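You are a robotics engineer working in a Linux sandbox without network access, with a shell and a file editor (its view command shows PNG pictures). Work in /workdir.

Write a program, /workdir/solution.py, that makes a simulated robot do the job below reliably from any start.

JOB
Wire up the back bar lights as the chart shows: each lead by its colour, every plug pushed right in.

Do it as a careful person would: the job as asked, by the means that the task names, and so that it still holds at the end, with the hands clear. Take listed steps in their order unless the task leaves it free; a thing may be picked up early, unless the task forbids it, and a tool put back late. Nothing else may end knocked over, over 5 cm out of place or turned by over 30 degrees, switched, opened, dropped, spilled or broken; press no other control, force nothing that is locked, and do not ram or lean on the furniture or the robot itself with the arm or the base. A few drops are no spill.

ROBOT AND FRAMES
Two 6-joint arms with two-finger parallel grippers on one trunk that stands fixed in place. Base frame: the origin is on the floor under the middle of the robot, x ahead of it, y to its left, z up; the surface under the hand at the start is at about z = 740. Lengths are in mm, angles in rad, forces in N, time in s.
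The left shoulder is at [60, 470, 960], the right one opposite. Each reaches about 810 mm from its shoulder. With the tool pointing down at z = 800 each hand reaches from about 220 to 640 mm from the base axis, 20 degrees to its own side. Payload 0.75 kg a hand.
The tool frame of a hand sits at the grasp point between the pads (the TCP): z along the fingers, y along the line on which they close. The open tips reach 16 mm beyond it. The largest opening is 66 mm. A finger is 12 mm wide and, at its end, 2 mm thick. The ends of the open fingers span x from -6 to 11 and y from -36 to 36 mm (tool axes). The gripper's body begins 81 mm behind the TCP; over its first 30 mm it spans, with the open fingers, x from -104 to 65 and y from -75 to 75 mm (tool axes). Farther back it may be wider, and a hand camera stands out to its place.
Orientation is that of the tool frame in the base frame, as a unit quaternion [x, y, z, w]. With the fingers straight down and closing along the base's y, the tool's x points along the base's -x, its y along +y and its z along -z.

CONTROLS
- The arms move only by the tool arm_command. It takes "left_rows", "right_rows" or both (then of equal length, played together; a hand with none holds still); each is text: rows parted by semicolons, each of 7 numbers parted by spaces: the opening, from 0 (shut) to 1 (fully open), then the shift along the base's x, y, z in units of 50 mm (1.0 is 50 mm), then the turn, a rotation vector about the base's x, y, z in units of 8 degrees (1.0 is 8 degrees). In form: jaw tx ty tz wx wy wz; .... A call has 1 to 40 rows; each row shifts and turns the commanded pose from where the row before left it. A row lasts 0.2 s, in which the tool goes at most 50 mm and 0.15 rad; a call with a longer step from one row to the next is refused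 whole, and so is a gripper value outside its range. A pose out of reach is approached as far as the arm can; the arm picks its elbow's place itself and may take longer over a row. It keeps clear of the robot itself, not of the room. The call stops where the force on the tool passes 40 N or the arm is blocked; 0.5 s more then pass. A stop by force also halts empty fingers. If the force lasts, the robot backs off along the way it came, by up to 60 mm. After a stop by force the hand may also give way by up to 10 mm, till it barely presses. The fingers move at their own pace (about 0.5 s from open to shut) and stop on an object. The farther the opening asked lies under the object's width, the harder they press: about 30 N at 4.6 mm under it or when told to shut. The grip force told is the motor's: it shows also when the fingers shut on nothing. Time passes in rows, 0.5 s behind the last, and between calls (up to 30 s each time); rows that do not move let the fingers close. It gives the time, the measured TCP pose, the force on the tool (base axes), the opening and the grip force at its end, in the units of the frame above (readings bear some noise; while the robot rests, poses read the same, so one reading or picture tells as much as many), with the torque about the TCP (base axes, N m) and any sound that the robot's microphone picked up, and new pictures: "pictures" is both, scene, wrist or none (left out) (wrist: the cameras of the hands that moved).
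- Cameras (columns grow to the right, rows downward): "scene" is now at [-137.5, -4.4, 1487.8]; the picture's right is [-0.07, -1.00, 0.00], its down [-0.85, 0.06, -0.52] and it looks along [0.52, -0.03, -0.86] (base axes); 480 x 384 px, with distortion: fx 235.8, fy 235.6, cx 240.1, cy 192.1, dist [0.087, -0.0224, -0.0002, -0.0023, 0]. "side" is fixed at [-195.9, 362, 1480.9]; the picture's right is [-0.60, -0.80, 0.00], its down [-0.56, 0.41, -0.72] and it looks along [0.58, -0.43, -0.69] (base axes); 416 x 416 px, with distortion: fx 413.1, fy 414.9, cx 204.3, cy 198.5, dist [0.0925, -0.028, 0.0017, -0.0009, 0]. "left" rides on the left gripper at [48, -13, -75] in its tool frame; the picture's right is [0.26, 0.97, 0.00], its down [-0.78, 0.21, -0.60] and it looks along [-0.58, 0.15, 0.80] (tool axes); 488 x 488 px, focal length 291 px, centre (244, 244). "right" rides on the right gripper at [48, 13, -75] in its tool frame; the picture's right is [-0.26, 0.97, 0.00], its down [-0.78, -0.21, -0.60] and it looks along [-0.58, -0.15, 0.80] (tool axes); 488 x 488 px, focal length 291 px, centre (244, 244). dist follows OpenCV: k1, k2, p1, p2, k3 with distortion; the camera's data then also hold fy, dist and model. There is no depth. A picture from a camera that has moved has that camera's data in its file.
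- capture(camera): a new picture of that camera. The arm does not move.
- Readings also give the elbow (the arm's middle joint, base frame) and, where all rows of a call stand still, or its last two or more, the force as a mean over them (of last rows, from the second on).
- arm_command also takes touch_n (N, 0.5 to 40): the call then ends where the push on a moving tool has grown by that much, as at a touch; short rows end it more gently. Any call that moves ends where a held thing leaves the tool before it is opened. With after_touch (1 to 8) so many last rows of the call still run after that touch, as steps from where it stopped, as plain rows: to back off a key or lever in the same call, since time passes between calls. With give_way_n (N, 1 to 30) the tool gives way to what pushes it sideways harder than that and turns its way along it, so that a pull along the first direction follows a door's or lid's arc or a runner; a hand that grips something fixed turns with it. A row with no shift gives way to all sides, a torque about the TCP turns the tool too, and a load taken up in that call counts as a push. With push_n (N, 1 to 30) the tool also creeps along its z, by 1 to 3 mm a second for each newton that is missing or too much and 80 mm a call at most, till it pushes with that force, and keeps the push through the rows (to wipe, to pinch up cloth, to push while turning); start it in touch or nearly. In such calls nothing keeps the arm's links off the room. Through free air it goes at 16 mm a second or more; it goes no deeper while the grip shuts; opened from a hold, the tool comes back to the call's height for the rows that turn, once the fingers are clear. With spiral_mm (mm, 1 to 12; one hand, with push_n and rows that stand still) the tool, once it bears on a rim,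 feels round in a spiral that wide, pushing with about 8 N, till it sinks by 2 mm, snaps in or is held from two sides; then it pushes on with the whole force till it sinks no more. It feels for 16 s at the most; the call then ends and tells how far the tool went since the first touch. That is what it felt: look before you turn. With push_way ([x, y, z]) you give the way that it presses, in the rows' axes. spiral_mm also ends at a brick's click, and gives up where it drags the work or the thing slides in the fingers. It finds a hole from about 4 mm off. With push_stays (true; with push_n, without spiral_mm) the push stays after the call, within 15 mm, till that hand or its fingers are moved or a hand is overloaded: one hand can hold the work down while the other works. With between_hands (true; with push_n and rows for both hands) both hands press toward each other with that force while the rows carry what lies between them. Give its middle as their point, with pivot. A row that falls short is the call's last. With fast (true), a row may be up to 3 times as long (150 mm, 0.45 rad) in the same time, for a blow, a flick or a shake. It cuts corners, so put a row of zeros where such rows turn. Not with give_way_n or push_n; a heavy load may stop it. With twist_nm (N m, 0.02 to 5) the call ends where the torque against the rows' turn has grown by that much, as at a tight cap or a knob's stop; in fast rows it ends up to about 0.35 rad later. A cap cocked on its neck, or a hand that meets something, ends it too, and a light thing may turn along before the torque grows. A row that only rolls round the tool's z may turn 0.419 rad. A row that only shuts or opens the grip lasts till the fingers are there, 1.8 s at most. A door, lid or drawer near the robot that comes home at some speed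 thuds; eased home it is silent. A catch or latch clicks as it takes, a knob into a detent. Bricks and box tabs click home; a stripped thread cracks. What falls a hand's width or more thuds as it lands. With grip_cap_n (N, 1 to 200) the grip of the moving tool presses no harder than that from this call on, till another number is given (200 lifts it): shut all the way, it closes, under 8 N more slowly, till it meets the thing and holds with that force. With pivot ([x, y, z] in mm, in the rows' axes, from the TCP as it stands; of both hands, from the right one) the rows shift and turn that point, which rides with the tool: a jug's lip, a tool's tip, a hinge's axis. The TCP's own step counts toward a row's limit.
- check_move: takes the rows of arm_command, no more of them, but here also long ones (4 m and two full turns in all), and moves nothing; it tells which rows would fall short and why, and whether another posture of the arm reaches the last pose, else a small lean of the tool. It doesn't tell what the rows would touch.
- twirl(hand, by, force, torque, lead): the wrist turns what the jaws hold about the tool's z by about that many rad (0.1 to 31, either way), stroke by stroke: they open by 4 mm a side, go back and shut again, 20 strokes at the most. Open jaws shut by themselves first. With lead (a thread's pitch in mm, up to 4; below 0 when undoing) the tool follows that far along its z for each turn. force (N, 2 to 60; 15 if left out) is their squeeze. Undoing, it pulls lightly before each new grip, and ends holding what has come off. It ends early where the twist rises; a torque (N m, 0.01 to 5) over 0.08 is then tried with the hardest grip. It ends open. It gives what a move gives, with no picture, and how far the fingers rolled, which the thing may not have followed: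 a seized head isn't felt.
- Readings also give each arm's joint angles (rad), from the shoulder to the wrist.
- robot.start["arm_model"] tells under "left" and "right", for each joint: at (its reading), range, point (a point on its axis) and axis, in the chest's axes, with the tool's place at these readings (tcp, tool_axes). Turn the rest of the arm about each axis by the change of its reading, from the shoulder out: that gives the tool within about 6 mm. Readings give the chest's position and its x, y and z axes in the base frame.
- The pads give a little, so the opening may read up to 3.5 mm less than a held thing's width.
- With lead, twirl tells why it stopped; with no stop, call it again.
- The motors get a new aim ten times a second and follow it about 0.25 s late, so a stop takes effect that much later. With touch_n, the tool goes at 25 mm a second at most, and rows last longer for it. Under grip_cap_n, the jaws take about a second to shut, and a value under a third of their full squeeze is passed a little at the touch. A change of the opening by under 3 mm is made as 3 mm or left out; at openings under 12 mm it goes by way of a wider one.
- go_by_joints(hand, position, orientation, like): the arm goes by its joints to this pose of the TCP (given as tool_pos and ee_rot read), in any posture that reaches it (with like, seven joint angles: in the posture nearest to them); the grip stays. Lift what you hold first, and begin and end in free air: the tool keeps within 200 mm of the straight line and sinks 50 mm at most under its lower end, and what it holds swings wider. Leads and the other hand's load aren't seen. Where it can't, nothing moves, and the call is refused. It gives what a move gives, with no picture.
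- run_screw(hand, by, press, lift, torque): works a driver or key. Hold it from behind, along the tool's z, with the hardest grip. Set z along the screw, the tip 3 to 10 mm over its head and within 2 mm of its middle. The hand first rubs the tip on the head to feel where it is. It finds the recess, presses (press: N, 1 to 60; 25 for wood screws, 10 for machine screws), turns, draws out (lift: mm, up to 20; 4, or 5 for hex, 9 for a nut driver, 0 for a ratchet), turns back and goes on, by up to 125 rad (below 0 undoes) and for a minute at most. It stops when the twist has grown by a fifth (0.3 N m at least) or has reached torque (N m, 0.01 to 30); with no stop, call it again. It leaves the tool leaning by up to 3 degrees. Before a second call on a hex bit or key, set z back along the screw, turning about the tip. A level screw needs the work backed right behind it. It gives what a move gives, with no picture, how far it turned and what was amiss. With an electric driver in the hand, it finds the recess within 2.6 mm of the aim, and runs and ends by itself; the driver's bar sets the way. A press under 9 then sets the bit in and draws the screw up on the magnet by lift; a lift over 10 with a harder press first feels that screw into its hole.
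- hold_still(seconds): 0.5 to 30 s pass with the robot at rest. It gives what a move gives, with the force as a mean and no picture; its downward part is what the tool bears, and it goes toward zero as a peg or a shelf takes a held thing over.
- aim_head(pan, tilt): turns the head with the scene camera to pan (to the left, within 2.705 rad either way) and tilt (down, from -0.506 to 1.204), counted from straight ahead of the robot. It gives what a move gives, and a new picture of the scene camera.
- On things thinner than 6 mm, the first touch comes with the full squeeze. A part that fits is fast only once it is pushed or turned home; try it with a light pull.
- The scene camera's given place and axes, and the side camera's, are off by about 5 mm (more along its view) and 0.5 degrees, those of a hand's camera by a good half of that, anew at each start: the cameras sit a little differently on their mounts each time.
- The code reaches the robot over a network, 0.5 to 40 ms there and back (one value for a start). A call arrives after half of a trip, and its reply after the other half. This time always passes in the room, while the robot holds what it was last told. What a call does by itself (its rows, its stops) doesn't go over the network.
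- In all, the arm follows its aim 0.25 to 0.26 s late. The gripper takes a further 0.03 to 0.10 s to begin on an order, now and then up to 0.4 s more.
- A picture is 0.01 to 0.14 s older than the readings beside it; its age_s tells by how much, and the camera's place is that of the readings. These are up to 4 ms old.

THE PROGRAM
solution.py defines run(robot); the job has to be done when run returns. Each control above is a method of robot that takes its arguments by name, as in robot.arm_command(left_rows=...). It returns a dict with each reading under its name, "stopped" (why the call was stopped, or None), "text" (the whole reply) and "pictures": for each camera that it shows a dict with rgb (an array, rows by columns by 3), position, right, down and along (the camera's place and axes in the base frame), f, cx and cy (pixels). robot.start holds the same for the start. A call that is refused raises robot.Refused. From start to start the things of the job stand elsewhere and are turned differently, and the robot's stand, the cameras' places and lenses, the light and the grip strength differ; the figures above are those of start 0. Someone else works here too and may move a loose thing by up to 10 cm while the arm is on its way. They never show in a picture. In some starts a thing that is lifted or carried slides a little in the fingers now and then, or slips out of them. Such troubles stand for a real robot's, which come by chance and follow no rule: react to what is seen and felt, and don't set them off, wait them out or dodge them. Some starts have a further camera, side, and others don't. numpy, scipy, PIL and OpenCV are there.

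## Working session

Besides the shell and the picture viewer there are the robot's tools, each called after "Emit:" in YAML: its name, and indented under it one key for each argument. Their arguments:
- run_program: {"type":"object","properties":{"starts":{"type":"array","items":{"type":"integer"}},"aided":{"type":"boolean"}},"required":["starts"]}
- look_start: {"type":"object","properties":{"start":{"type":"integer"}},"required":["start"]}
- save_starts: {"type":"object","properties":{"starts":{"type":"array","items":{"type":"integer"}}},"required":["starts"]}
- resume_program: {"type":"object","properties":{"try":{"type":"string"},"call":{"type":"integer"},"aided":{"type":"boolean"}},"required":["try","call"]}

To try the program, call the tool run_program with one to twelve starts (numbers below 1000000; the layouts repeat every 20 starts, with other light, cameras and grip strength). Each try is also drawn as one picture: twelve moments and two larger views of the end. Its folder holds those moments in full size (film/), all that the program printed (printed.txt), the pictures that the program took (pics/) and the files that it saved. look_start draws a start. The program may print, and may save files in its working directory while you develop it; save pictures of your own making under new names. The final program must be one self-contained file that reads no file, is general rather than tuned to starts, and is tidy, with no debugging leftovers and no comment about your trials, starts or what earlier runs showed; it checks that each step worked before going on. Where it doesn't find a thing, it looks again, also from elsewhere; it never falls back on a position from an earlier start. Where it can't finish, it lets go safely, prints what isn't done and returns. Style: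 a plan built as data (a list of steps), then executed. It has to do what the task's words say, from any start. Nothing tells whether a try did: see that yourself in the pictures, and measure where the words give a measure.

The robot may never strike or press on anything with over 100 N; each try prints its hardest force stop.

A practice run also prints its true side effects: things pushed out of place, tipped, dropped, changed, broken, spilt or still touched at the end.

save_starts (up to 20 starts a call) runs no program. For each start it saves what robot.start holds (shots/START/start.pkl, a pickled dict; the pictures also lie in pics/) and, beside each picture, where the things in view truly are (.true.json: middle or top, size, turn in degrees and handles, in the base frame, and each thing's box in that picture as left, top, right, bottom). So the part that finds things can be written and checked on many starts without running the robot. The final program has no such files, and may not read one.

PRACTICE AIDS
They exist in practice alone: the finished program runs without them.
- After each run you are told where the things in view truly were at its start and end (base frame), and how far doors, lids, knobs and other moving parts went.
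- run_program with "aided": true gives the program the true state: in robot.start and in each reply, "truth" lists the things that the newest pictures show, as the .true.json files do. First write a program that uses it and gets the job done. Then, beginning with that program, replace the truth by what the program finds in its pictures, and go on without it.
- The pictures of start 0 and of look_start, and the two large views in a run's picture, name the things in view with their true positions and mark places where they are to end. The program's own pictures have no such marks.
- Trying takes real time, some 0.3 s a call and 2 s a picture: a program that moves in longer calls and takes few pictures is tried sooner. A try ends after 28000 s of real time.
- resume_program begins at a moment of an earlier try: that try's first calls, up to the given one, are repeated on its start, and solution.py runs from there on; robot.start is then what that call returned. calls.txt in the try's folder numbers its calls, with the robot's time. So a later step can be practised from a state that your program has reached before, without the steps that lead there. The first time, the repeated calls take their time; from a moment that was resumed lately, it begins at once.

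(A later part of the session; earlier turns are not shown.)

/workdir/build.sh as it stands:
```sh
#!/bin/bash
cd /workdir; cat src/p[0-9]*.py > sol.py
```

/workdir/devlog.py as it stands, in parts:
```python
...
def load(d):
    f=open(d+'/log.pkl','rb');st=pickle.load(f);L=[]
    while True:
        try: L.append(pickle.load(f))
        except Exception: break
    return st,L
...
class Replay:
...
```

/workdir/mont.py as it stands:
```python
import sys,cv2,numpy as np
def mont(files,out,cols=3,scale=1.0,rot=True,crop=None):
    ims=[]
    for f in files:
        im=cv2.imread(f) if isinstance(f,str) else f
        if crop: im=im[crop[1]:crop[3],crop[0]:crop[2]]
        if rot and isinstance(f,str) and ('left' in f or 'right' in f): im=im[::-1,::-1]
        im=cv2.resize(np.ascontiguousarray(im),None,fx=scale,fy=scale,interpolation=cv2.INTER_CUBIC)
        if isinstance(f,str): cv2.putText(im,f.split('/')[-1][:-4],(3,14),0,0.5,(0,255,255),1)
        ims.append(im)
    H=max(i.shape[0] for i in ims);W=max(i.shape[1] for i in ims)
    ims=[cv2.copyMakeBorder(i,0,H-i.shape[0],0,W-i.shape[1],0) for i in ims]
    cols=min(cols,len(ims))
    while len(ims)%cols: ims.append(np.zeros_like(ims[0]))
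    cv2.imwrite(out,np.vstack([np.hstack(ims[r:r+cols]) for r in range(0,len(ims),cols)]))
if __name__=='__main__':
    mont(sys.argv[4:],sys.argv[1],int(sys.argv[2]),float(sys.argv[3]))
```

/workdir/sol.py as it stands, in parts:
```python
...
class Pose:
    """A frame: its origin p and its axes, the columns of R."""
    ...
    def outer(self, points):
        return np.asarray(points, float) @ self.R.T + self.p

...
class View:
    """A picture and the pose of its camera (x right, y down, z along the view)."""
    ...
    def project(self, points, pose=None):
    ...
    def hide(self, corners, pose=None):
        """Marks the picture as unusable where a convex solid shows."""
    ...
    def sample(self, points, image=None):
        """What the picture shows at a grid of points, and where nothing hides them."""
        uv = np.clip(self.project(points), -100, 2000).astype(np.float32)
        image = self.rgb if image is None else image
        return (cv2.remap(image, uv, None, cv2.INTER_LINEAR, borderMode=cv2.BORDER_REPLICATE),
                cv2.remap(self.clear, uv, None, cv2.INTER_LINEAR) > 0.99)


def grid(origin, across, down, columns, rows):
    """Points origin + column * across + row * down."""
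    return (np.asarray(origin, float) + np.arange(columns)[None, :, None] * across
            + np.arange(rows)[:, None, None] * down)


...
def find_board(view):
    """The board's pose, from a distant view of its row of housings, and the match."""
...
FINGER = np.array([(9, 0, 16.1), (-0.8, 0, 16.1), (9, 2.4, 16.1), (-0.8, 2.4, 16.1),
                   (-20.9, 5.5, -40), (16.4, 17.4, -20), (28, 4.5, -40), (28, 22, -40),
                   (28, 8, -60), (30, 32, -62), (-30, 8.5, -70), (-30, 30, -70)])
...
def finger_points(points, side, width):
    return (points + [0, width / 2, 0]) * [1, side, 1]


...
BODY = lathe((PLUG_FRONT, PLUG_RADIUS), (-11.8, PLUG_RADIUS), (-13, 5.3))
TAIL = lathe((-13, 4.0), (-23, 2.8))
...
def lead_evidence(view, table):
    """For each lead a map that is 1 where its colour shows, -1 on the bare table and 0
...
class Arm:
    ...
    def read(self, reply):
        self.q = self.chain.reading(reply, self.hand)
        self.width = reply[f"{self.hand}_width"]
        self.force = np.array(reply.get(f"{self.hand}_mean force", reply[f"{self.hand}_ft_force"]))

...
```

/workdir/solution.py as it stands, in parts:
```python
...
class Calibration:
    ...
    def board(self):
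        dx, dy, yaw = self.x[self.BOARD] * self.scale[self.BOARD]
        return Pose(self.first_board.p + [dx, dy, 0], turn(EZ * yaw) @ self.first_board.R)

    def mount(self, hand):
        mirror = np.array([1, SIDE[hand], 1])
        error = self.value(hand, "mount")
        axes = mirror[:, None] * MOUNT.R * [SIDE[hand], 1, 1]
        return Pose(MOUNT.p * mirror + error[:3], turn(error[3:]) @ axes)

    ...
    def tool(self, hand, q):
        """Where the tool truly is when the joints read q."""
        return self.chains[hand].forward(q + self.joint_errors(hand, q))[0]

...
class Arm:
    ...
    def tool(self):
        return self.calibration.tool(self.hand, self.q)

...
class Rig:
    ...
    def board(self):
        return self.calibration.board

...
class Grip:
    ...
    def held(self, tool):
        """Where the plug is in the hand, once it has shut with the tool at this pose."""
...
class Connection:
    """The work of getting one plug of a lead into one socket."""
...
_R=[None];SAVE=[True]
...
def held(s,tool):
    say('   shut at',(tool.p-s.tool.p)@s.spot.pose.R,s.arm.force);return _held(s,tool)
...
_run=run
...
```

View /workdir/v/a.jpg

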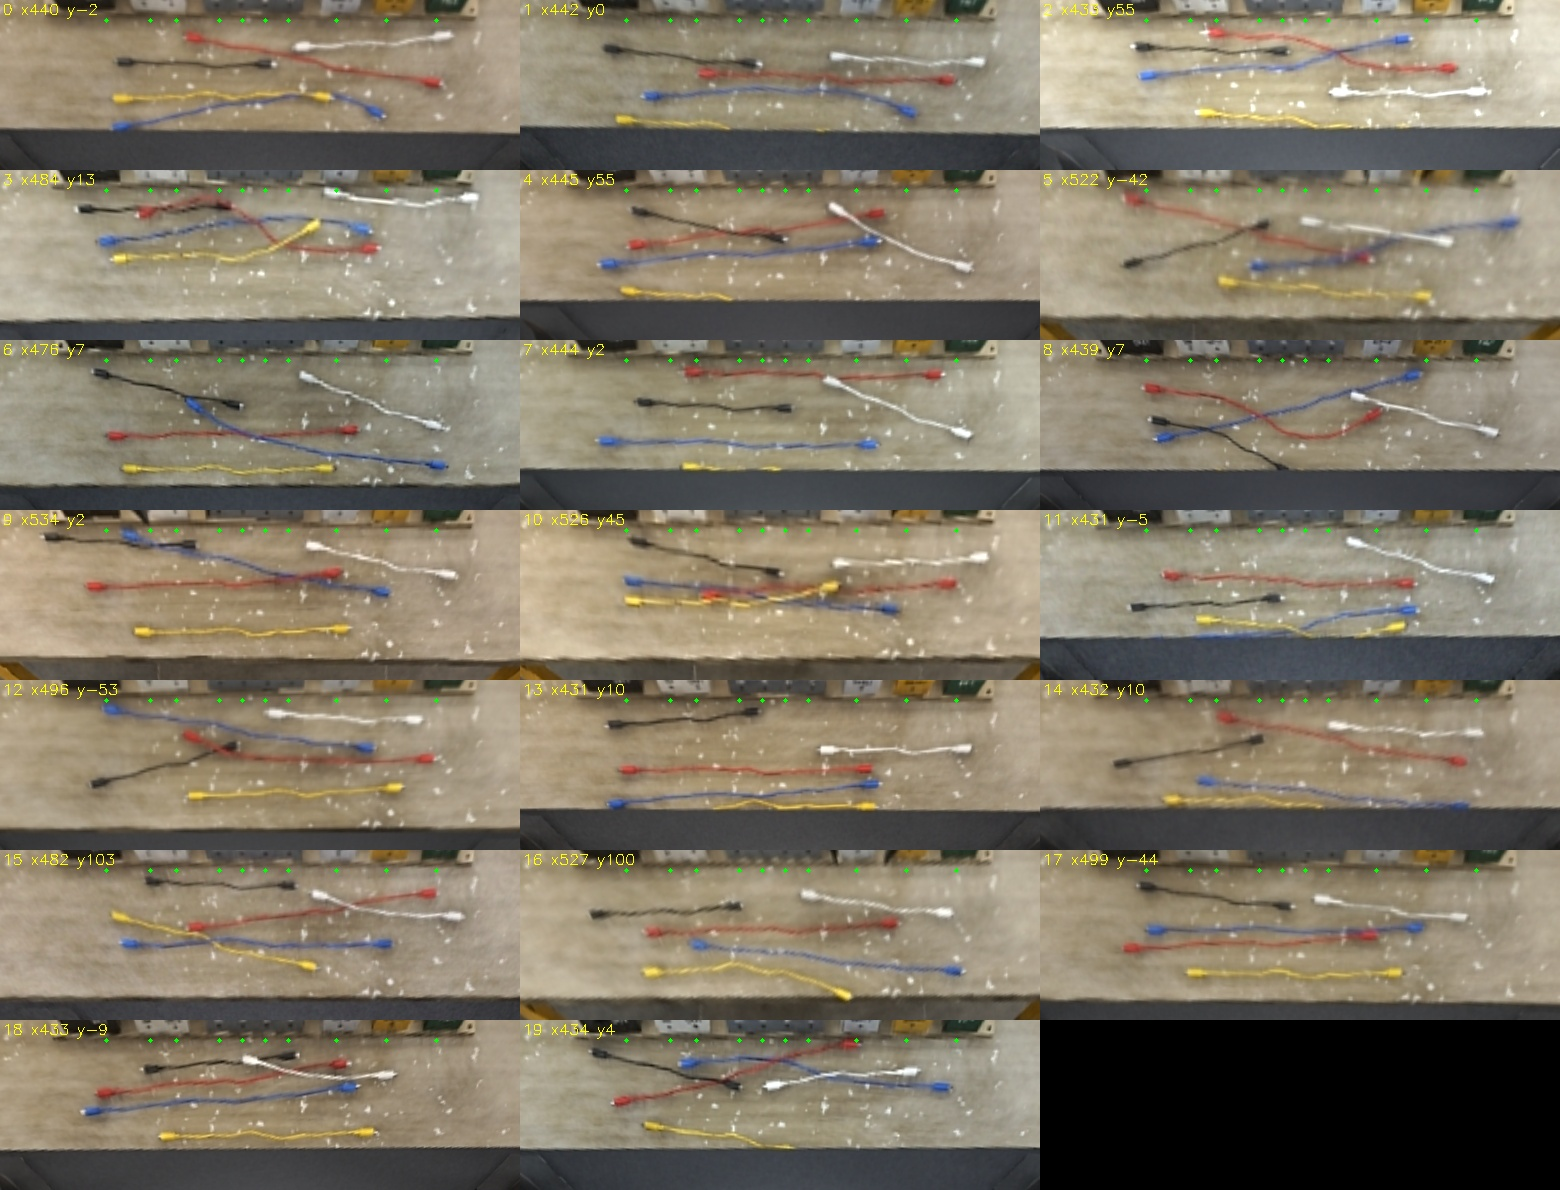

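```bash
cd /workdir && python3 - <<'E'
import cv2,numpy as np
from mont import mont
fs=['1/021','1/089','1/125','1/182','13/203','13/406','3/478','3/205','3/120','1/358','15/462','3/173']
ims=[]
for f in fs:
    s,n=f.split('/');im=cv2.imread(f'runs/010_start{s}/{n}_hold.jpg')[40:400,20:400].copy();cv2.putText(im,f,(5,20),0,.7,(0,255,255),2);ims.append(im)
mont(ims,'v/a.jpg',4,1.0)
E
for s in 15 19; do grep -E '=====|TROUBLE|survey' runs/010_start$s/out.txt | cut -c1-110 | awk '!/=====/{k=$0; sub(/^ *[0-9]+ /,"",k); if(k in S) next; S[k]=1} {print}' | grep -A7 -E "===== (red menu|blue)" | head -26; done
```

```text
199 ===== red menu light {('r', 20): (0.0, 0), ('r', 15): (0.2, 0), ('r', 25): (0.2, 0)}
203 survey 2s ['(239,-573,95°)0.93', '(361,245,114°)0.58']
205 TROUBLE in close_in : the red plug isn't where it was
209 survey 1s ['(237,-572,97°)0.92', '(361,245,114°)0.59', '(469,118,-42°)0.31']
215 survey 1s ['(237,-573,97°)0.90', '(361,245,114°)0.59']
221 survey 2s ['(236,-573,97°)0.91', '(361,245,114°)0.58']
227 survey 1s ['(239,-572,97°)0.94', '(361,245,114°)0.59', '(469,118,-41°)0.31']
233 survey 1s ['(236,-572,96°)0.89', '(362,244,111°)0.64']
--
253 ===== blue splitter B {('l', 20): (0.0, 0), ('l', 15): (0.2, 0), ('l', 25): (0.2, 0)}
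257 survey 1s ['(332,369,87°)0.91', '(334,-144,-90°)0.89']
283 ===== blue till light {('r', 15): (0.2, 0), ('r', 20): (0.4, -8), ('r', 10): (0.5, 0)}
287 survey 1s ['(325,380,98°)0.92']
302 survey 1s ['(470,96,64°)0.31']
304 TROUBLE in close_in : the blue lead can't be gripped
308 survey 1s ['(470,96,64°)0.32']
314 survey 1s ['(336,-26,-151°)0.42', '(470,97,65°)0.36']
329 survey 1s ['(388,0,-42°)0.93', '(393,111,-113°)0.36']
343 survey 1s ['(334,-26,-66°)0.74', '(393,102,-108°)0.35']
206 ===== red menu light {('r', 20): (0.4, -8), ('r', 10): (0.5, 0), ('r', 15): (0.7, -8)}
210 survey 1s ['(335,386,62°)0.94']
224 survey 1s ['(295,62,51°)0.95']
248 ===== blue splitter B {('r', 20): (0.0, 0), ('l', 20): (np.float64(0.2), 0), ('l', 25): (0.2, 0)}
252 survey 2s ['(338,-312,-95°)0.85', '(382,192,99°)0.68']
266 survey 1s ['(343,-236,-104°)0.91', '(249,112,89°)0.89']
279 survey 2s ['(370,127,-2°)0.94', '(323,-297,-87°)0.89']
286 TROUBLE in attempt : the left hand didn't get where it was sent
292 survey 2s ['(311,-231,-109°)0.95', '(331,87,95°)0.79']
300 TROUBLE in attempt : a move was cut short: stopped in row 7 (left hand): the held thing left the tool; the
305 survey 2s ['(315,-228,-111°)0.95', '(384,9,-50°)0.95', '(381,32,123°)0.58']
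--
353 ===== blue till light {('r', 20): (0.8, -16), ('r', 10): (0.9, -8), ('r', 15): (1.1, -16)}
357 survey 2s ['(316,-249,-109°)0.91', '(273,-30,-102°)0.66']
362 survey 2s ['(316,-249,-109°)0.90', '(273,-30,-101°)0.65']
367 survey 2s ['(316,-249,-108°)0.91', '(273,-30,-102°)0.69']
372 survey 2s ['(316,-249,-109°)0.90', '(273,-30,-102°)0.70', '(362,40,20°)0.46']
377 survey 2s ['(316,-249,-109°)0.91', '(273,-30,-103°)0.69']
382 survey 2s ['(316,-249,-109°)0.91', '(273,-29,-101°)0.66']
387 survey 2s ['(316,-249,-109°)0.90', '(273,-30,-101°)0.68']
```

View /workdir/v/a.jpg

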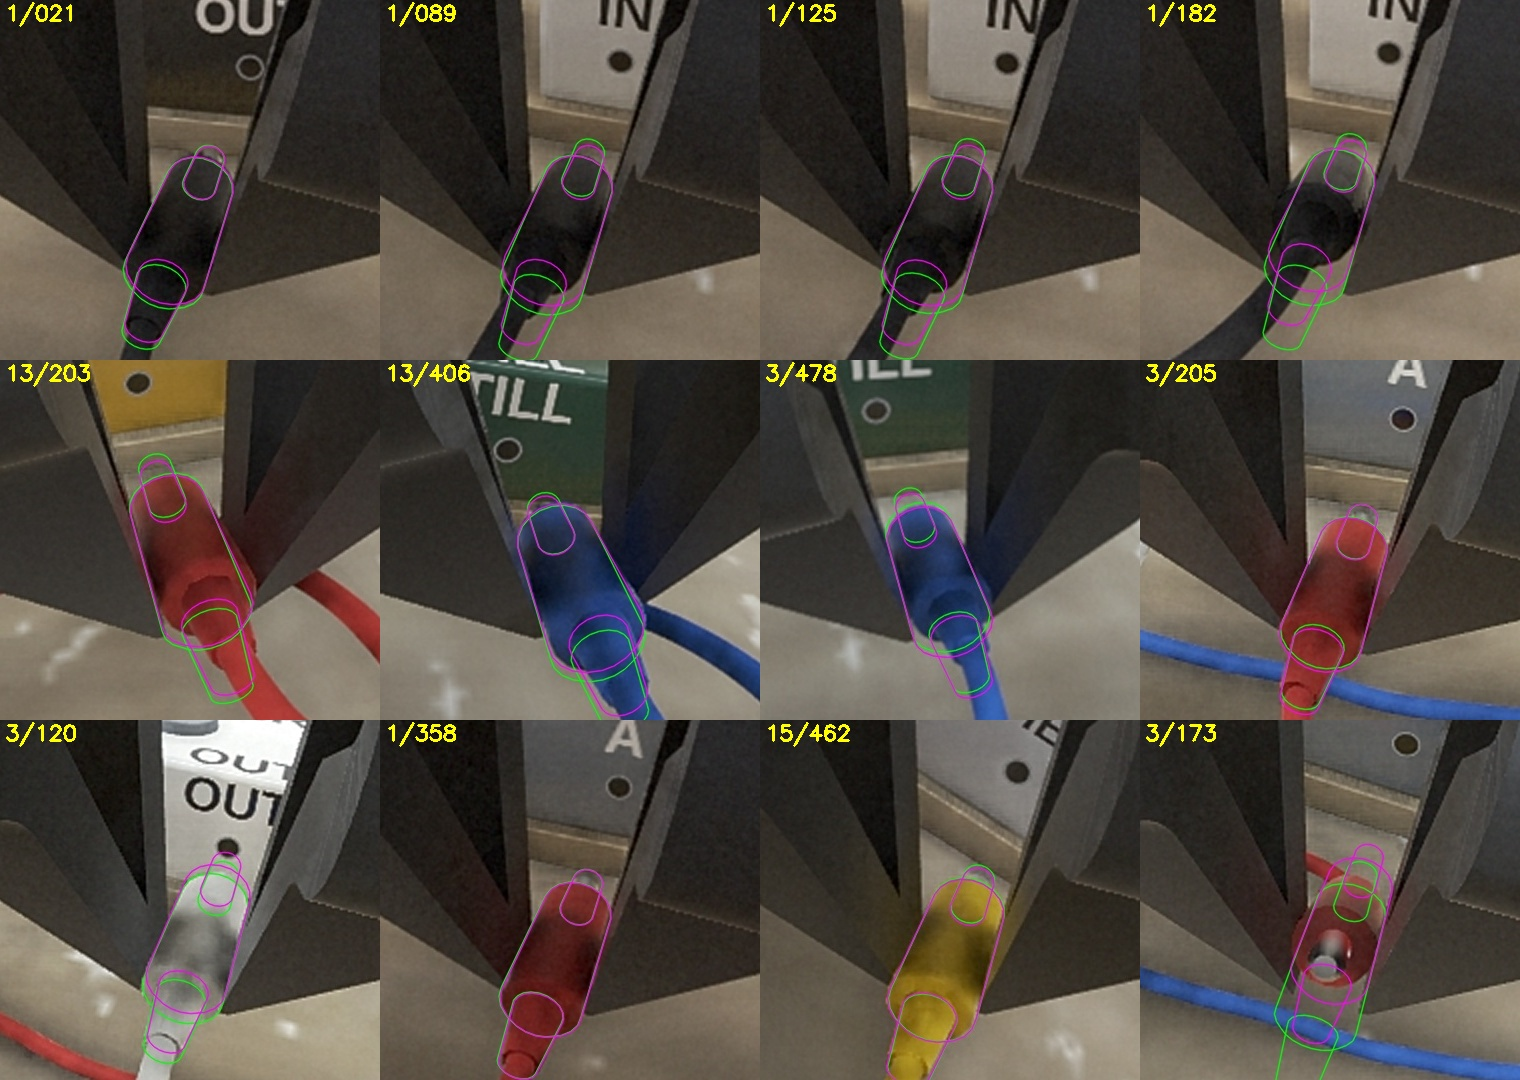

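```bash
cd /workdir && sed -n '/===== blue splitter/,/===== yellow shelf/p' runs/010_start19/out.txt | grep -v 'shut at' | cut -c1-170 | head -52; python3 - <<'E'
import cv2,numpy as np
from mont import mont
fs=['19/252_survey','19/266_survey','19/279_survey','19/305_survey','19/357_survey','15/203_survey','15/302_survey','1/040_survey']
ims=[]
import glob
for f in fs:
    s,n=f.split('/');g=sorted(glob.glob(f'runs/010_start{s}/*_survey.jpg'),key=lambda x:abs(int(x.split('/')[-1][:3])-int(n[:3])))[0]
    im=cv2.imread(g)[40:,100:980].copy();cv2.putText(im,f,(5,20),0,.7,(0,255,255),2);ims.append(im)
mont(ims,'v/a.jpg',2,0.85)
E
```

```text
248 ===== blue splitter B {('r', 20): (0.0, 0), ('l', 20): (np.float64(0.2), 0), ('l', 25): (0.2, 0)}
252 survey 2s ['(338,-312,-95°)0.85', '(382,192,99°)0.68']
252 choose 0s left behind 62 pitch 0 roll 0 relay clutter 0.00 cost 11.6 plug (382,192,99°)
255 close_in 0s left behind 62 pitch 0 roll 0 relay clutter 0.00 cost 11.6 plug (383,193,99°) [0.72]
258 take False w 2.0 N 32.6 held [-42.6   0.   13.6]
258 rest at 0s (290,44,100°)
266 survey 1s ['(343,-236,-104°)0.91', '(249,112,89°)0.89']
266 choose 0s right behind 3 pitch 0 roll 0 relay clutter 0.18 cost 11.1 plug (343,-236,-104°)
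268 close_in 0s right behind 3 pitch 0 roll 0 relay clutter 0.10 cost 9.8 plug (344,-235,-105°) [0.91]
271 take True w 11.6 N 32.7 held [0.4 0.  9.7]
271 rest at 0s (326,-304,-80°)
279 survey 2s ['(370,127,-2°)0.94', '(323,-297,-87°)0.89']
279 choose 0s left behind 3 pitch 0 roll 0 relay clutter 0.17 cost 10.9 plug (370,127,-2°)
282 close_in 1s left behind 3 pitch 0 roll 0 relay clutter 0.06 cost 8.8 plug (370,127,-3°) [0.95]
285 take True w 11.6 N 32.6 held [0.1 0.  9.6]
285 rest at 0s (302,44,100°)
286 TROUBLE in attempt : the left hand didn't get where it was sent
286 rest at 0s (302,44,100°)
287 STOP stopped in row 6 (left hand): the arm was blocked; the commanded pose is now the measured one
292 survey 2s ['(311,-231,-109°)0.95', '(331,87,95°)0.79']
292 choose 0s left behind 54 pitch 0 roll 0 relay clutter 0.00 cost 11.3 plug (331,87,95°)
296 close_in 1s left behind -1 pitch 0 roll 0 relay clutter 0.02 cost 8.6 plug (328,88,101°) [0.86]
299 take True w 10.6 N 32.7 held [5.2 0.  9.6]
299 rest at 0s (302,32,100°)
300 STOP stopped in row 7 (left hand): the held thing left the tool; the commanded pose is now the measured one
300 TROUBLE in attempt : a move was cut short: stopped in row 7 (left hand): the held thing left the tool; the commanded pose is now the measured one
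305 survey 2s ['(315,-228,-111°)0.95', '(384,9,-50°)0.95', '(381,32,123°)0.58']
305 choose 0s right behind 3 pitch 20 roll 10 FIT clutter 0.00 cost 0.4 plug (384,9,-50°)
308 close_in 1s right behind 3 pitch 20 roll 10 FIT clutter 0.00 cost 0.4 plug (383,5,-45°) [0.65]
311 take False w 8.6 N 33.2 held [ 0.2  0.  14.1]
311 rest at 0s (302,8,80°)
319 survey 2s ['(319,-222,-106°)0.90', '(293,8,39°)0.79']
319 choose 0s left behind 3 pitch 0 roll 0 relay clutter 0.12 cost 10.2 plug (293,8,39°)
322 close_in 1s left behind 3 pitch 0 roll 0 relay clutter 0.03 cost 8.2 plug (292,8,39°) [0.81]
325 take True w 11.6 N 32.7 held [0.7 0.  9.8]
325 rest at 0s (266,-52,80°)
333 survey 2s ['(320,-221,-104°)0.90', '(269,-34,-111°)0.69', '(327,25,-116°)0.41', '(339,48,49°)0.38']
333 choose 0s left behind 3 pitch 20 roll 0 FIT clutter 0.00 cost 0.2 plug (269,-34,-111°)
335 TROUBLE in close_in : the blue plug isn't where it was
339 survey 2s ['(320,-221,-104°)0.92', '(269,-34,-111°)0.67', '(339,48,50°)0.38', '(328,26,-118°)0.37']
339 choose 0s left behind -5 pitch 0 roll 0 relay clutter 0.00 cost 7.6 plug (269,-34,-111°)
341 TROUBLE in close_in : the blue plug isn't where it was
345 survey 2s ['(320,-221,-104°)0.92', '(270,-33,-110°)0.62', '(328,25,-116°)0.39', '(339,49,51°)0.36']
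345 choose 0s right behind 10 pitch 0 roll 0 relay clutter 0.07 cost 10.5 plug (320,-221,-104°)
347 close_in 0s right behind 7 pitch 0 roll 0 relay clutter 0.08 cost 10.1 plug (321,-220,-105°) [0.9]
350 take True w 11.9 N 33.0 held [-3.3  0.   9.6]
350 rest at 0s (326,-304,-100°)
351 TROUBLE in attempt : the right hand didn't get where it was sent
351 rest at 0s (326,-304,-100°)
352 STOP stopped in row 4 (right hand): the force on the tool passed its limit at 47 N (the readings are from after the stop); the commanded pose is now the me
353 TROUBLE in carry_out : the blue lead isn't in the splitter B socket
the blue lead isn't in the splitter B socket
```

View /workdir/v/a.jpg

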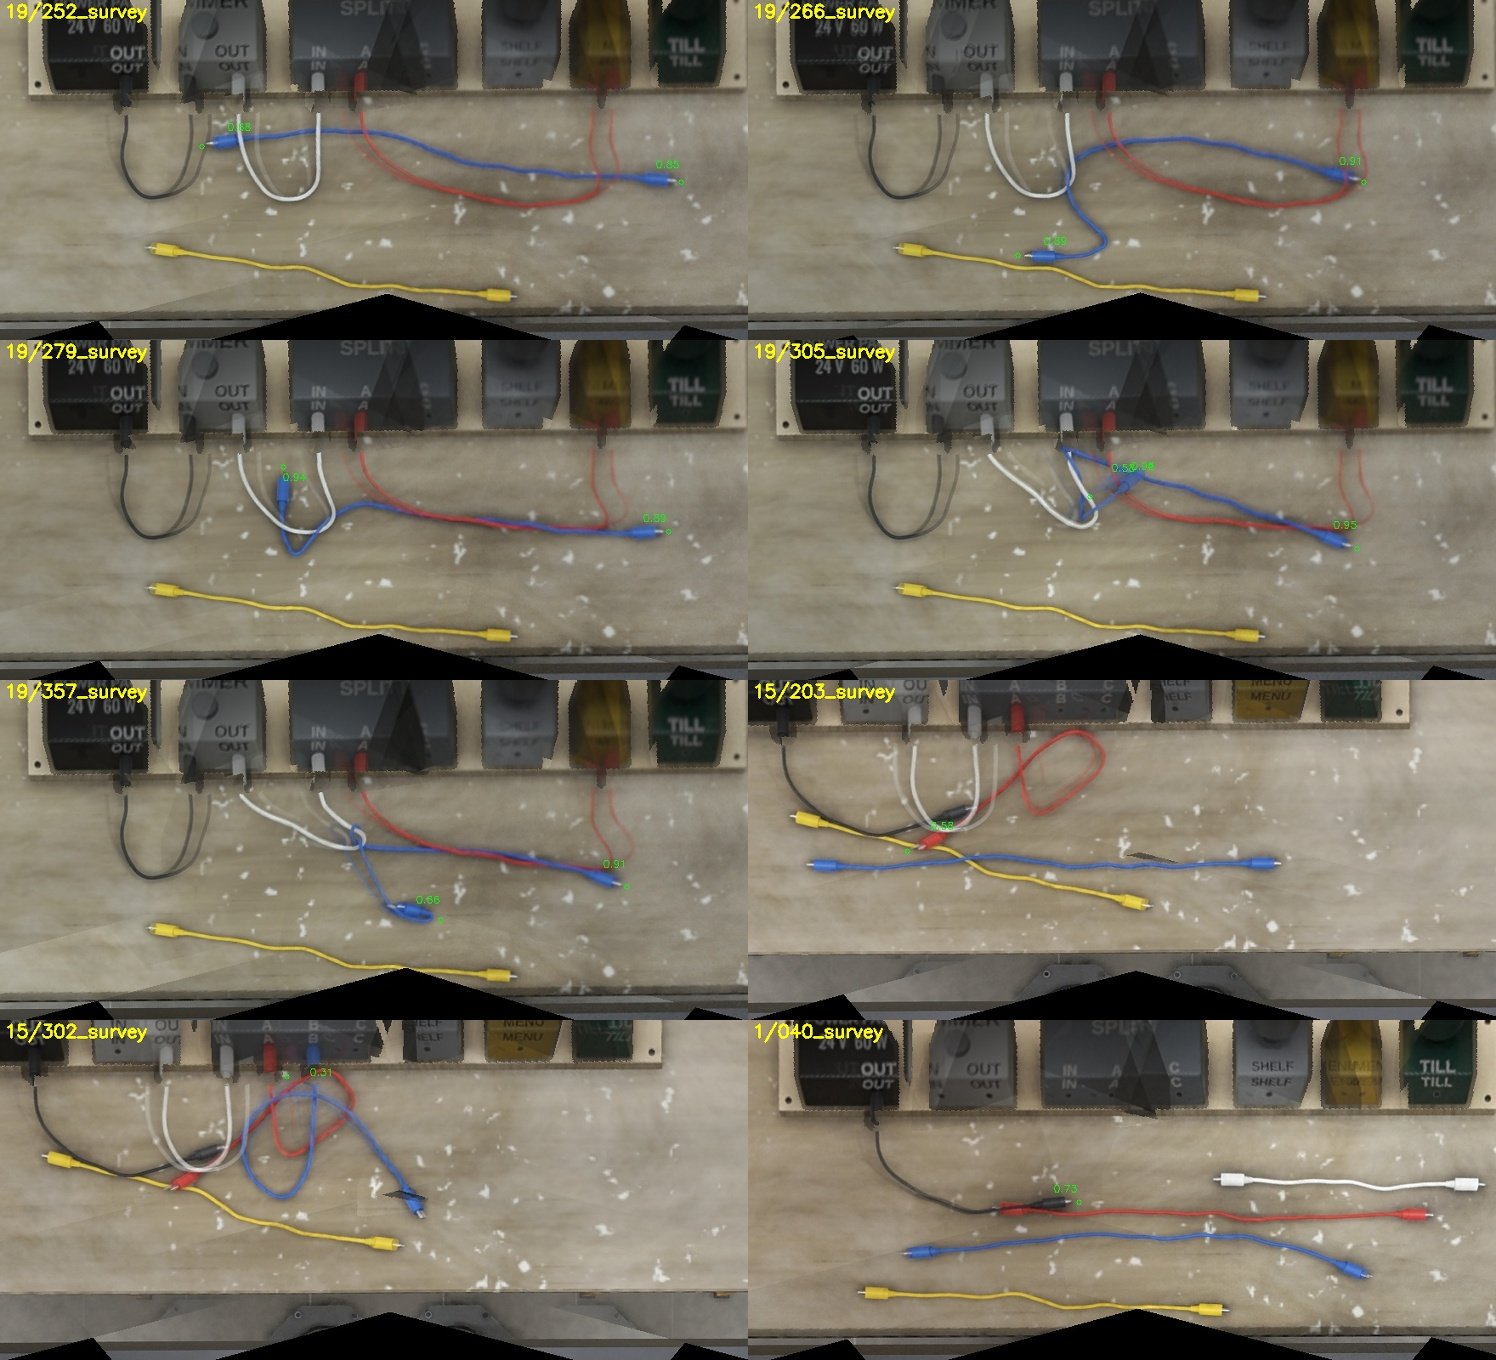

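```bash
cd /workdir && python3 - <<'E'
import json,pickle,numpy as np,cv2,sol as S
from mont import mont
t=json.load(open('shots/15/pics/000_scene.true.json'))
t=t if isinstance(t,list) else t.get('things',t)
print(len(t));print([x['name'] for x in t]);print([x for x in t if 'red' in x['name']][:2]);print([x for x in t if 'table' in x['name'] or 'bar' in x['name']][:2])
ims=[]
for k in (15,12,0,9):
    st=pickle.load(open(f'shots/{k}/start.pkl','rb'));v=S.View(st['pictures']['scene']);b,_=S.find_board(v)
    pts=S.grid([b.p[0]+200,1000,740],-S.EY*3,-S.EX*3,667,190)
    im,_=v.sample(pts);im=np.uint8(np.clip(im[:,:,::-1]*1.15,0,255)).copy()
    for y in range(-900,901,100): cv2.putText(im,str(y//100),(int((1000-y)/3)-4,120),0,.4,(0,255,255))
    cv2.putText(im,'%d x%d y%d'%(k,b.p[0],b.p[1]),(2,14),0,.5,(0,255,255),1);ims.append(im)
mont(ims,'v/a.jpg',2,1.0)
E
```

```text
15
['black lead', 'black plug', 'black plug', 'white lead', 'white plug', 'white plug', 'red lead', 'red plug', 'red plug', 'blue lead', 'blue plug', 'blue plug', 'yellow lead', 'yellow plug', 'yellow plug']
[{'name': 'red lead', 'centre': [401.0, 1.0, 743.0], 'corners': [[433.0, -212.0, 746.0], [433.0, -212.0, 746.0], [369.0, 215.0, 746.0], [369.0, 215.0, 746.0]], 'top_z': 747.0, 'box': [203, 231, 311, 236]}, {'name': 'red plug', 'centre': [366.0, 235.0, 746.0], 'size': [13.0, 13.0, 46.0], 'yaw': 7.0, 'tilt': 90, 'foot_top_z': [739.0, 754.0], 'box': [191, 233, 203, 237]}]
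[]
```

View /workdir/v/a.jpg

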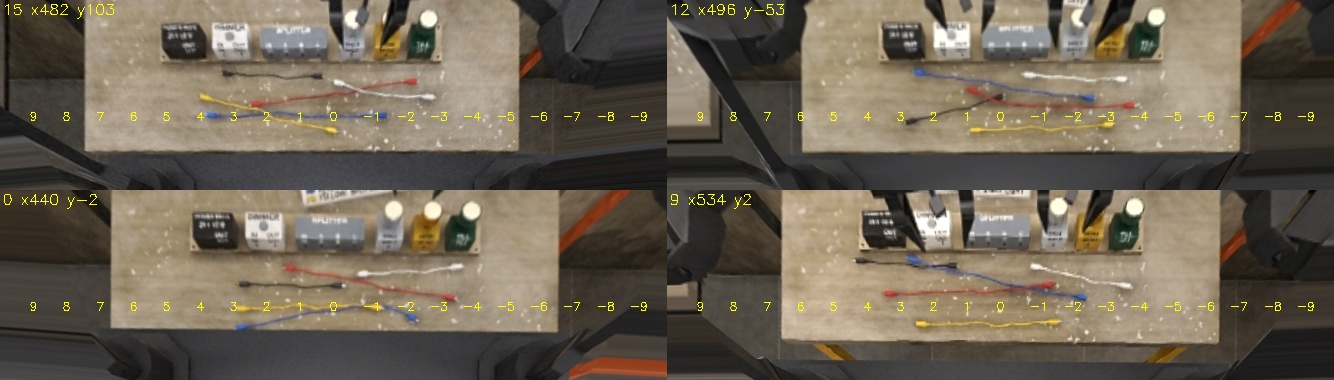

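```bash
cd /workdir && for s in 1 3 13 15 19; do grep -B3 -E "didn't snap" runs/010_start$s/out.txt | grep -E '[0-9]/[0-9]|push from|STOP' | cut -c1-200 | sed "s/^/$s: /"; done; echo; sed -n '/===== yellow shelf/,$p' runs/010_start15/out.txt | grep -E '=====|close_in|\*' | cut -c1-220; python3 - <<'E'
import numpy as np
from devlog import *
np.set_printoptions(precision=0,suppress=True,linewidth=200)
st,L=load('runs/010_start15');C=[l for l in L if l[0]=='call']
for i in range(463,480): r=C[i][3];print(i,np.array(r['left_ft_force']),r.get('left_mean force'),r['left_moment'],r['stopped'] and r['stopped'][:50])
E
```

```text
1:  91 push from [-4.3 -0.3 -0.4] [-0.3 -0.  -0.1] roll 0
1: 110     -2.6/5 -2.1/4 -1.0/6 1.2/3 2.4/9 2.5/13 2.7/14 2.9/19 3.0/23 3.3/26 7.1/22 7.5/28 7.8/31 9.2/32 11.2/32 15.1/33 17.5/36 17.1/2 -36.5/-6
1: 127 push from [-4.1 -0.6  0.2] [ 0.1  0.1 -0. ] roll 0
1: 144 STOP stopped in row 2 (left hand): the force on the tool passed its limit at 40 N (the readings are from after the stop); the commanded pose is now the mea
1: 145     -3.2/6 -2.3/6 -0.4/5 3.2/7 3.4/12 3.6/15 3.6/18 5.5/16 6.3/18 6.4/24 6.4/25 7.2/25 7.5/31 10.6/32 13.8/31 18.1/28 17.7/-4 -33.6/-7
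1: 184 push from [-3.9 -0.1 -0.1] [ 0.1  0.  -0.1] roll 0
1: 199     -2.9/6 -1.7/6 -0.8/6 2.2/8 2.4/11 2.5/15 2.6/17 2.7/22 11.3/11 12.0/19 12.1/24 12.8/24 13.5/31 12.4/3 -36.2/-7
3: 179 push from [-4.8 -0.5 -0.6] [0.1 0.1 0.1] roll -8
3: 189 STOP stopped in row 2 (left hand): the force on the tool passed its limit at 40 N (the readings are from after the stop); the commanded pose is now the mea
3: 190     -3.8/19 -3.5/18 -1.8/17 1.4/14 4.4/17 9.3/16 11.1/21 13.1/25 14.3/25 14.2/-7 -29.6/-10
3: 480 push from [-4.1  0.2 -0.1] [ 0.1 -0.1  0.1] roll -8
3: 498     -3.1/7 -1.7/8 -1.5/7 -1.3/6 0.8/6 2.8/8 4.5/13 5.1/12 5.2/20 6.0/21 6.7/25 8.1/28 9.6/30 11.1/31 13.0/32 15.4/36 15.3/-4 -37.5/-8
3: 532 push from [-4.2 -0.4 -0.9] [-0.   0.   0.1] roll -8
3: 551     -3.2/7 -1.5/8 -1.2/5 0.3/7 3.3/7 4.1/11 4.5/18 4.5/19 5.0/21 5.5/22 5.7/26 7.3/28 9.1/27 12.8/30 14.2/31 16.6/34 18.7/38 18.5/-5 -35.5/-8
13: 206 push from [-3.3 -0.9 -0.2] [ 0.1 -0.1 -0.2] roll 0
13: 223     -2.3/6 -1.0/6 2.3/5 3.4/5 4.4/13 4.8/18 4.8/21 5.1/22 6.2/25 6.7/29 7.5/27 8.9/29 10.2/29 11.2/32 12.2/36 12.2/-2 -34.5/-5
15: 465 push from [-3.5  0.  -0.4] [0.1 0.  0. ] roll -24
15: 477     -3.3/8 -1.5/8 0.1/9 1.9/2 2.4/7 3.2/10 4.4/18 5.3/24 5.8/27 7.2/29 7.1/1 -36.6/-9
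15: 495 push from [-4.2 -0.6 -0.2] [ 0.  -0.1 -0.1] roll -24
15: 508     -2.9/9 -1.7/9 0.1/9 0.7/11 1.5/9 2.2/14 3.9/19 4.3/16 5.1/20 6.0/25 6.2/32 6.1/2 -35.8/-9
15: 525 push from [-3.8 -0.2 -0.6] [ 0.2 -0.1  0.1] roll -24
15: 538     -2.4/9 -1.0/6 0.7/9 1.6/0 2.0/8 3.2/16 4.2/14 4.5/21 5.6/25 6.5/23 7.1/31 7.0/7 -37.1/-10
15: 556 push from [-3.3  0.6 -0.5] [-0.3  0.   0. ] roll -24
15: 568     -2.2/7 -1.0/6 0.0/9 1.0/10 2.3/12 2.8/10 3.2/19 4.5/22 5.3/18 5.8/30 6.0/-2 -35.5/-10
15: 585 push from [-3.1  0.1 -0.3] [-0.2 -0.3  0.3] roll -24
15: 596     -1.7/6 -0.7/6 1.3/11 2.4/13 3.2/10 3.6/16 4.7/20 5.6/25 6.7/30 6.7/-5 -35.2/-9
19: 164 push from [-4.1  0.1 -1.1] [ 0.  -0.1  0.1] roll 0
19: 175 STOP stopped in row 2 (left hand): the force on the tool passed its limit at 40 N (the readings are from after the stop); the commanded pose is now the mea
19: 176     -2.3/6 -1.1/4 -0.7/6 0.7/9 1.5/11 2.8/16 4.5/10 4.9/22 5.3/26 5.5/25 5.7/-2 -34.2/-7

438 ===== yellow shelf light {('r', 20): (0.0, 0), ('r', 25): (0.2, 0), ('r', 15): (np.float64(0.4), 0)}
445 close_in 1s left behind 3 pitch 0 roll 0 relay clutter 0.00 cost 6.0 plug (370,355,69°) [0.97]
458 close_in 1s left behind 3 pitch 20 roll 0 FIT clutter 0.00 cost 1.9 plug (399,352,63°) [0.95]
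488 close_in 1s left behind 3 pitch 20 roll 0 FIT clutter 0.00 cost 1.9 plug (331,310,78°) [0.96]
519 close_in 1s left behind 3 pitch 20 roll 0 FIT clutter 0.00 cost 1.9 plug (293,267,80°) [0.96]
549 close_in 1s left behind 3 pitch 20 roll 0 FIT clutter 0.00 cost 1.9 plug (340,276,65°) [0.95]
579 close_in 1s left behind 3 pitch 20 roll 0 FIT clutter 0.00 cost 1.9 plug (323,271,70°) [0.96]
607 close_in 1s left behind 3 pitch 35 roll 0 FIT clutter 0.00 cost 2.1 plug (326,275,69°) [0.95]
627     -2.7/6 -1.5/5 -0.3/5 0.7/5 2.3/5 2.7/11 3.7/16 4.9/19 5.7/22 8.5/23 10.7/24* 10.5/-1
463 [-8. 11.  2.] None [-0.19, -0.2, -0.04] None
464 [-9. 11.  3.] None [-0.14, -0.13, -0.05] None
465 [-8.  9.  3.] None [-0.15, -0.16, -0.06] None
466 [-8. 12.  3.] None [-0.15, -0.2, -0.02] None
467 [-9. 12.  3.] None [-0.22, -0.11, -0.03] None
468 [-2. -0.  2.] None [0.18, 0.23, 0.09] None
469 [-7.  4.  2.] None [0.23, 0.21, 0.02] None
470 [-10.   4.   3.] None [0.15, 0.36, 0.0] None
471 [-18.  15.   4.] None [-0.22, 0.05, 0.01] None
472 [-24.  18.   5.] None [-0.08, -0.1, -0.01] None
473 [-27.  20.   6.] None [-0.04, -0.07, 0.07] None
474 [-29.  21.   6.] None [0.0, -0.05, 0.07] None
475 [-1. -0.  4.] None [-0.06, -0.23, 0.04] None
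476 [  9. -13.  -6.] None [0.16, 0.21, 0.05] None
477 [ 1. -1.  3.] None [0.18, 0.17, 0.12] None
478 [ 1. -2.  3.] None [0.14, 0.22, 0.09] None
479 [-1. -0.  1.] [-0.37, 0.03, 1.04] [0.09, 0.03, 0.01] None
```

```bash
cd /workdir && cat > t_push.py <<'E'
import numpy as np,re,sys
from devlog import *
np.set_printoptions(precision=0,suppress=True,linewidth=200)
for d in sys.argv[1:]:
    st,L=load(d);C=[l for l in L if l[0]=='call'];T=open(d+'/out.txt').read().split('\n')
    out=[]
    for i,l in enumerate(T):
        if '=====' in l: name=l.split('{')[0][9:].strip()
        if 'push from' in l:
            n=int(l.split()[0]);h='left' if 'left_rows' in C[n][2] else 'right';F=[];snap=False
            for c in C[n:n+30]:
                if len(c[2].get(h+'_rows','').split(';'))!=2 or c[3]['stopped']: break
                F.append(c[3][h+'_ft_force'])
                if c[3].get('heard'): snap=True;break
            F=np.array(F);out.append('%s %s %s|%s%s'%(name[:1]+name[-3:],h[0],F[1],F[-2 if snap else -1],'' if snap else ' FAIL'))
    print(d);print('; '.join(re.sub(r'\s+',' ',o).replace('.','') for o in out))
E
python3 t_push.py runs/010_start{1,3,13,15,19}; python3 - <<'E'
import numpy as np
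from devlog import *
np.set_printoptions(precision=1,suppress=True,linewidth=200)
st,L=load('runs/010_start19');C=[l for l in L if l[0]=='call']
for i in range(163,176): r=C[i][3];print(i,np.array(r['left_ft_force']),r['left_tool_pos'],r['left_moment'],C[i][2]['left_rows'][:60])
E
```

```text
runs/010_start1
bOUT l [-5 2 4]|[-16 3 5]; b IN l [-4 5 2]|[-36 12 -1] FAIL; b IN l [-6 4 2]|[-28 8 -2] FAIL; b IN l [-6 5 2]|[-31 10 12] FAIL; wOUT l [-5 6 2]|[-21 9 6]; w IN l [-6 7 2]|[-20 13 3]; rr A l [-6 10 2]|[-13 8 2]; rght r [-4 -4 2]|[-14 -5 1]; br B r [ -7 -13 1]|[-26 -16 5]; bght r [-6 -4 3]|[-16 -2 2]; yr C r [-3 -4 3]|[-25 -17 3]; yght r [-3 -2 2]|[-18 -6 -1]
runs/010_start3
bOUT l [-8 4 3]|[-13 2 2]; b IN l [-6 4 3]|[-18 6 2]; wOUT l [-3 2 1]|[-21 7 6]; w IN l [-8 9 3]|[-16 7 4]; rr A l [-18 16 4]|[-25 15 13] FAIL; rr A l [-8 12 2]|[-23 15 3]; br B r [ -9 -12 2]|[-15 -6 1]; bght r [-8 -3 1]|[-36 -6 -0] FAIL; bght r [-8 -4 1]|[-38 -5 4] FAIL; yr C l [-8 12 3]|[-22 14 4]; yght r [-7 -8 2]|[-24 -12 5]
runs/010_start13
bOUT l [-8 6 2]|[-18 3 -0]; b IN l [-7 5 2]|[-18 6 3]; wOUT l [-6 6 2]|[-22 8 3]; w IN l [-5 6 1]|[-23 13 4]; rr A r [ -7 -11 2]|[-21 -16 6]; rght r [-6 -4 3]|[-36 -9 -4] FAIL; rght r [-7 -6 3]|[-24 -7 5]; br B r [-6 -8 2]|[-20 -14 1]; bght r [-4 -1 3]|[-19 -4 6]; yr C r [-6 -7 2]|[-27 -15 5]; yght r [-5 -6 2]|[-21 -8 4]
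runs/010_start15
bOUT l [-7 2 2]|[-17 1 2]; wOUT l [-6 4 2]|[-14 4 3]; w IN l [-5 5 2]|[-16 5 5]; rr A l [-6 6 2]|[-20 8 4]; br B r [ -8 -14 3]|[-26 -22 7]; bght r [-8 -4 2]|[-18 -6 3]; yr C l [-5 7 2]|[-24 16 -1]; yght l [-8 12 3]|[-29 21 6] FAIL; yght l [-9 11 3]|[-32 21 5] FAIL; yght l [-6 8 2]|[-31 22 6] FAIL; yght l [-6 7 3]|[-30 22 6] FAIL; yght l [-6 7 3]|[-30 23 7] FAIL; yght l [-5 11 3]|[-23 17 6]
runs/010_start19
bOUT l [-5 4 3]|[-17 6 7]; b IN l [-5 5 3]|[-17 7 8]; wOUT l [-6 5 3]|[-11 3 -0]; w IN l [-6 7 3]|[-20 11 6]; rr A l [-4 8 3]|[-25 14 9] FAIL; rr A l [-3 6 3]|[-20 14 6]; rght r [-4 -4 2]|[-25 -8 2]; yr C r [-7 -9 2]|[-20 -11 -1]; yght r [-6 -5 2]|[-16 -7 2]
163 [-5.4  9.4  1.6] [408.4, 31.4, 780.7] [-0.14, -0.1, -0.07] 0.00000 -0.23882 0.00792 0.01701 0.04019 0.01484 -0.00225;0.
164 [-5.7  9.5  2.4] [410.2, 31.8, 781.8] [-0.15, -0.11, -0.05] 0.00000 0.02402 -0.00163 0.01498 0.00220 -0.00828 0.00537;0.
165 [-4.3  7.8  2.7] [411.4, 31.4, 782.0] [-0.19, -0.01, 0.01] 0.00000 0.02407 -0.00709 -0.00035 0.00329 -0.00932 -0.00624;
166 [-5.9  7.5  2.7] [411.8, 30.9, 782.0] [-0.12, 0.0, 0.05] 0.00000 0.02401 -0.00138 -0.00311 -0.01215 0.00390 -0.00477;
167 [-9.1 10.4  4.5] [413.2, 31.5, 782.0] [0.01, -0.07, 0.0] 0.00000 0.14214 0.07209 0.02240 -0.00490 -0.04084 0.04133;0.
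168 [-10.6   9.6   3.9] [414.0, 31.5, 781.9] [0.12, 0.19, 0.14] 0.00000 0.14203 0.06343 0.02195 -0.01317 -0.03969 0.04913;0.
169 [-15.6  14.    4.7] [415.4, 31.8, 782.2] [-0.08, -0.1, 0.06] 0.00000 0.14202 0.06354 0.02361 -0.00916 -0.03777 0.04415;0.
170 [-9.9  3.7  5.2] [417.1, 31.6, 782.0] [0.22, 0.26, 0.3] 0.00000 0.14226 0.06015 0.01996 -0.02279 -0.05938 0.04635;0.
171 [-22.4  16.3   6.7] [417.5, 31.8, 781.8] [-0.06, 0.01, 0.15] 0.00000 0.14213 0.06388 0.02297 0.00271 -0.04477 0.02105;0.0
172 [-25.7  18.9   8. ] [417.9, 31.6, 780.9] [-0.04, 0.04, 0.2] 0.00000 0.14217 0.06125 0.02581 -0.00634 -0.04618 0.02356;0.
173 [-25.   14.3   8.7] [418.1, 31.8, 780.7] [0.36, 0.24, 0.26] 0.00000 0.14231 0.06347 0.03820 -0.01669 -0.04956 0.03015;0.
174 [ 1.6 -5.4  2.7] [418.3, 30.8, 780.2] [-0.07, 0.06, 0.1] 0.00000 0.14233 0.06037 0.04058 -0.02969 -0.05165 0.04620;0.
175 [  6.7 -11.2  -6.1] [377.8, 35.6, 772.1] [0.12, 0.12, 0.08] 0.00000 -0.11812 0.00059 0.00398 -0.01041 0.00096 -0.00132;0
```

```bash
cd /workdir && cat > t_dump.py <<'E'
import sys,os,pickle,importlib.util,io,contextlib; sys.path.insert(0,'/workdir')
from devlog import *
out=[]
for d in sys.argv[2:]:
    sp=importlib.util.spec_from_file_location('S','/workdir/runs/'+d+'/solution.py');S=importlib.util.module_from_spec(sp);sp.loader.exec_module(S)
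    S.SAVE[0]=False;R=Replay('/workdir/runs/'+d);S._R[0]=R
    def ch(s,arm,view,_f=S.Connection.check_hold):
        c=s.rig.calibration
        out.append(dict(tag=d.split('start')[1]+'/%d'%len(R.log),colour=s.colour,hand=arm.hand,width=arm.width,held=arm.held.__dict__,mount=c.mount(arm.hand).__dict__,tool=arm.tool.__dict__,board=c.board.__dict__,pic=R.last['pictures'][arm.hand],table=s.rig.table[arm.hand]))
        return _f(s,arm,view)
    S.Connection.check_hold=ch
    with contextlib.redirect_stdout(io.StringIO()):
        try: S._run(R)
        except End: pass
    print(d,len(R.log),len(R.calls),len(out),flush=True)
pickle.dump(out,open(sys.argv[1],'wb'))
E
time python3 t_dump.py v/holds.pkl 010_start{1,3,13,15,19}
```

```text
010_start1 539 539 12
010_start3 618 618 23
010_start13 515 515 34
010_start15 633 633 47
010_start19 520 520 56
real	5m28.292s
user	5m27.529s
sys	0m3.832s
```

```bash
cd /workdir && cat > t_fit.py <<'E'
import pickle,sys,time,numpy as np,cv2
from sol import *
from mont import mont
H=pickle.load(open('v/holds.pkl','rb'))
def load(h):
    v=View(h['pic']);v.pose=Pose(**h['mount'])
    for side in (1,-1): v.hide(finger_points(FINGER,side,h['width']))
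    return v,Pose(**h['held'])
def crop(v,im,poses,tag,held):
    c=v.project(held.outer([-3,0,0]));Z=3;M=np.array([[-Z,0,Z*c[0]+130],[0,-Z,Z*c[1]+150]])
    o=cv2.warpAffine(im,M,(260,340),flags=cv2.INTER_CUBIC)
    for pose,col in zip(poses,((0,255,0),(255,0,255))):
        for part in (BODY,TAIL): cv2.polylines(o,[cv2.convexHull(np.int32((v.project(pose.outer(part))@M[:,:2].T+M[:,2])*16))],True,col,1,cv2.LINE_AA,4)
    cv2.putText(o,tag,(2,14),0,.5,(0,255,255),1);return o
def rgb(v): return np.uint8(np.clip(255*(v.rgb[:,:,::-1]/255)**.7,0,255))
if __name__=='__main__':
    ims=[]
    for h in H:
        if h['tag'] in ('1/89','1/182','1/236','1/332','3/120','3/147','13/92','15/115','19/21'):
            v,held=load(h);E=lead_evidence(v,h['table'])[h['colour']]
            ims+=[crop(v,rgb(v),[],h['tag'],held),crop(v,cv2.cvtColor(np.uint8(127+127*E),cv2.COLOR_GRAY2BGR),[held],'',held)]
    mont(ims,'v/a.jpg',6,1.0)
E
./build.sh; python3 t_fit.py
```

```text
(no output)
```

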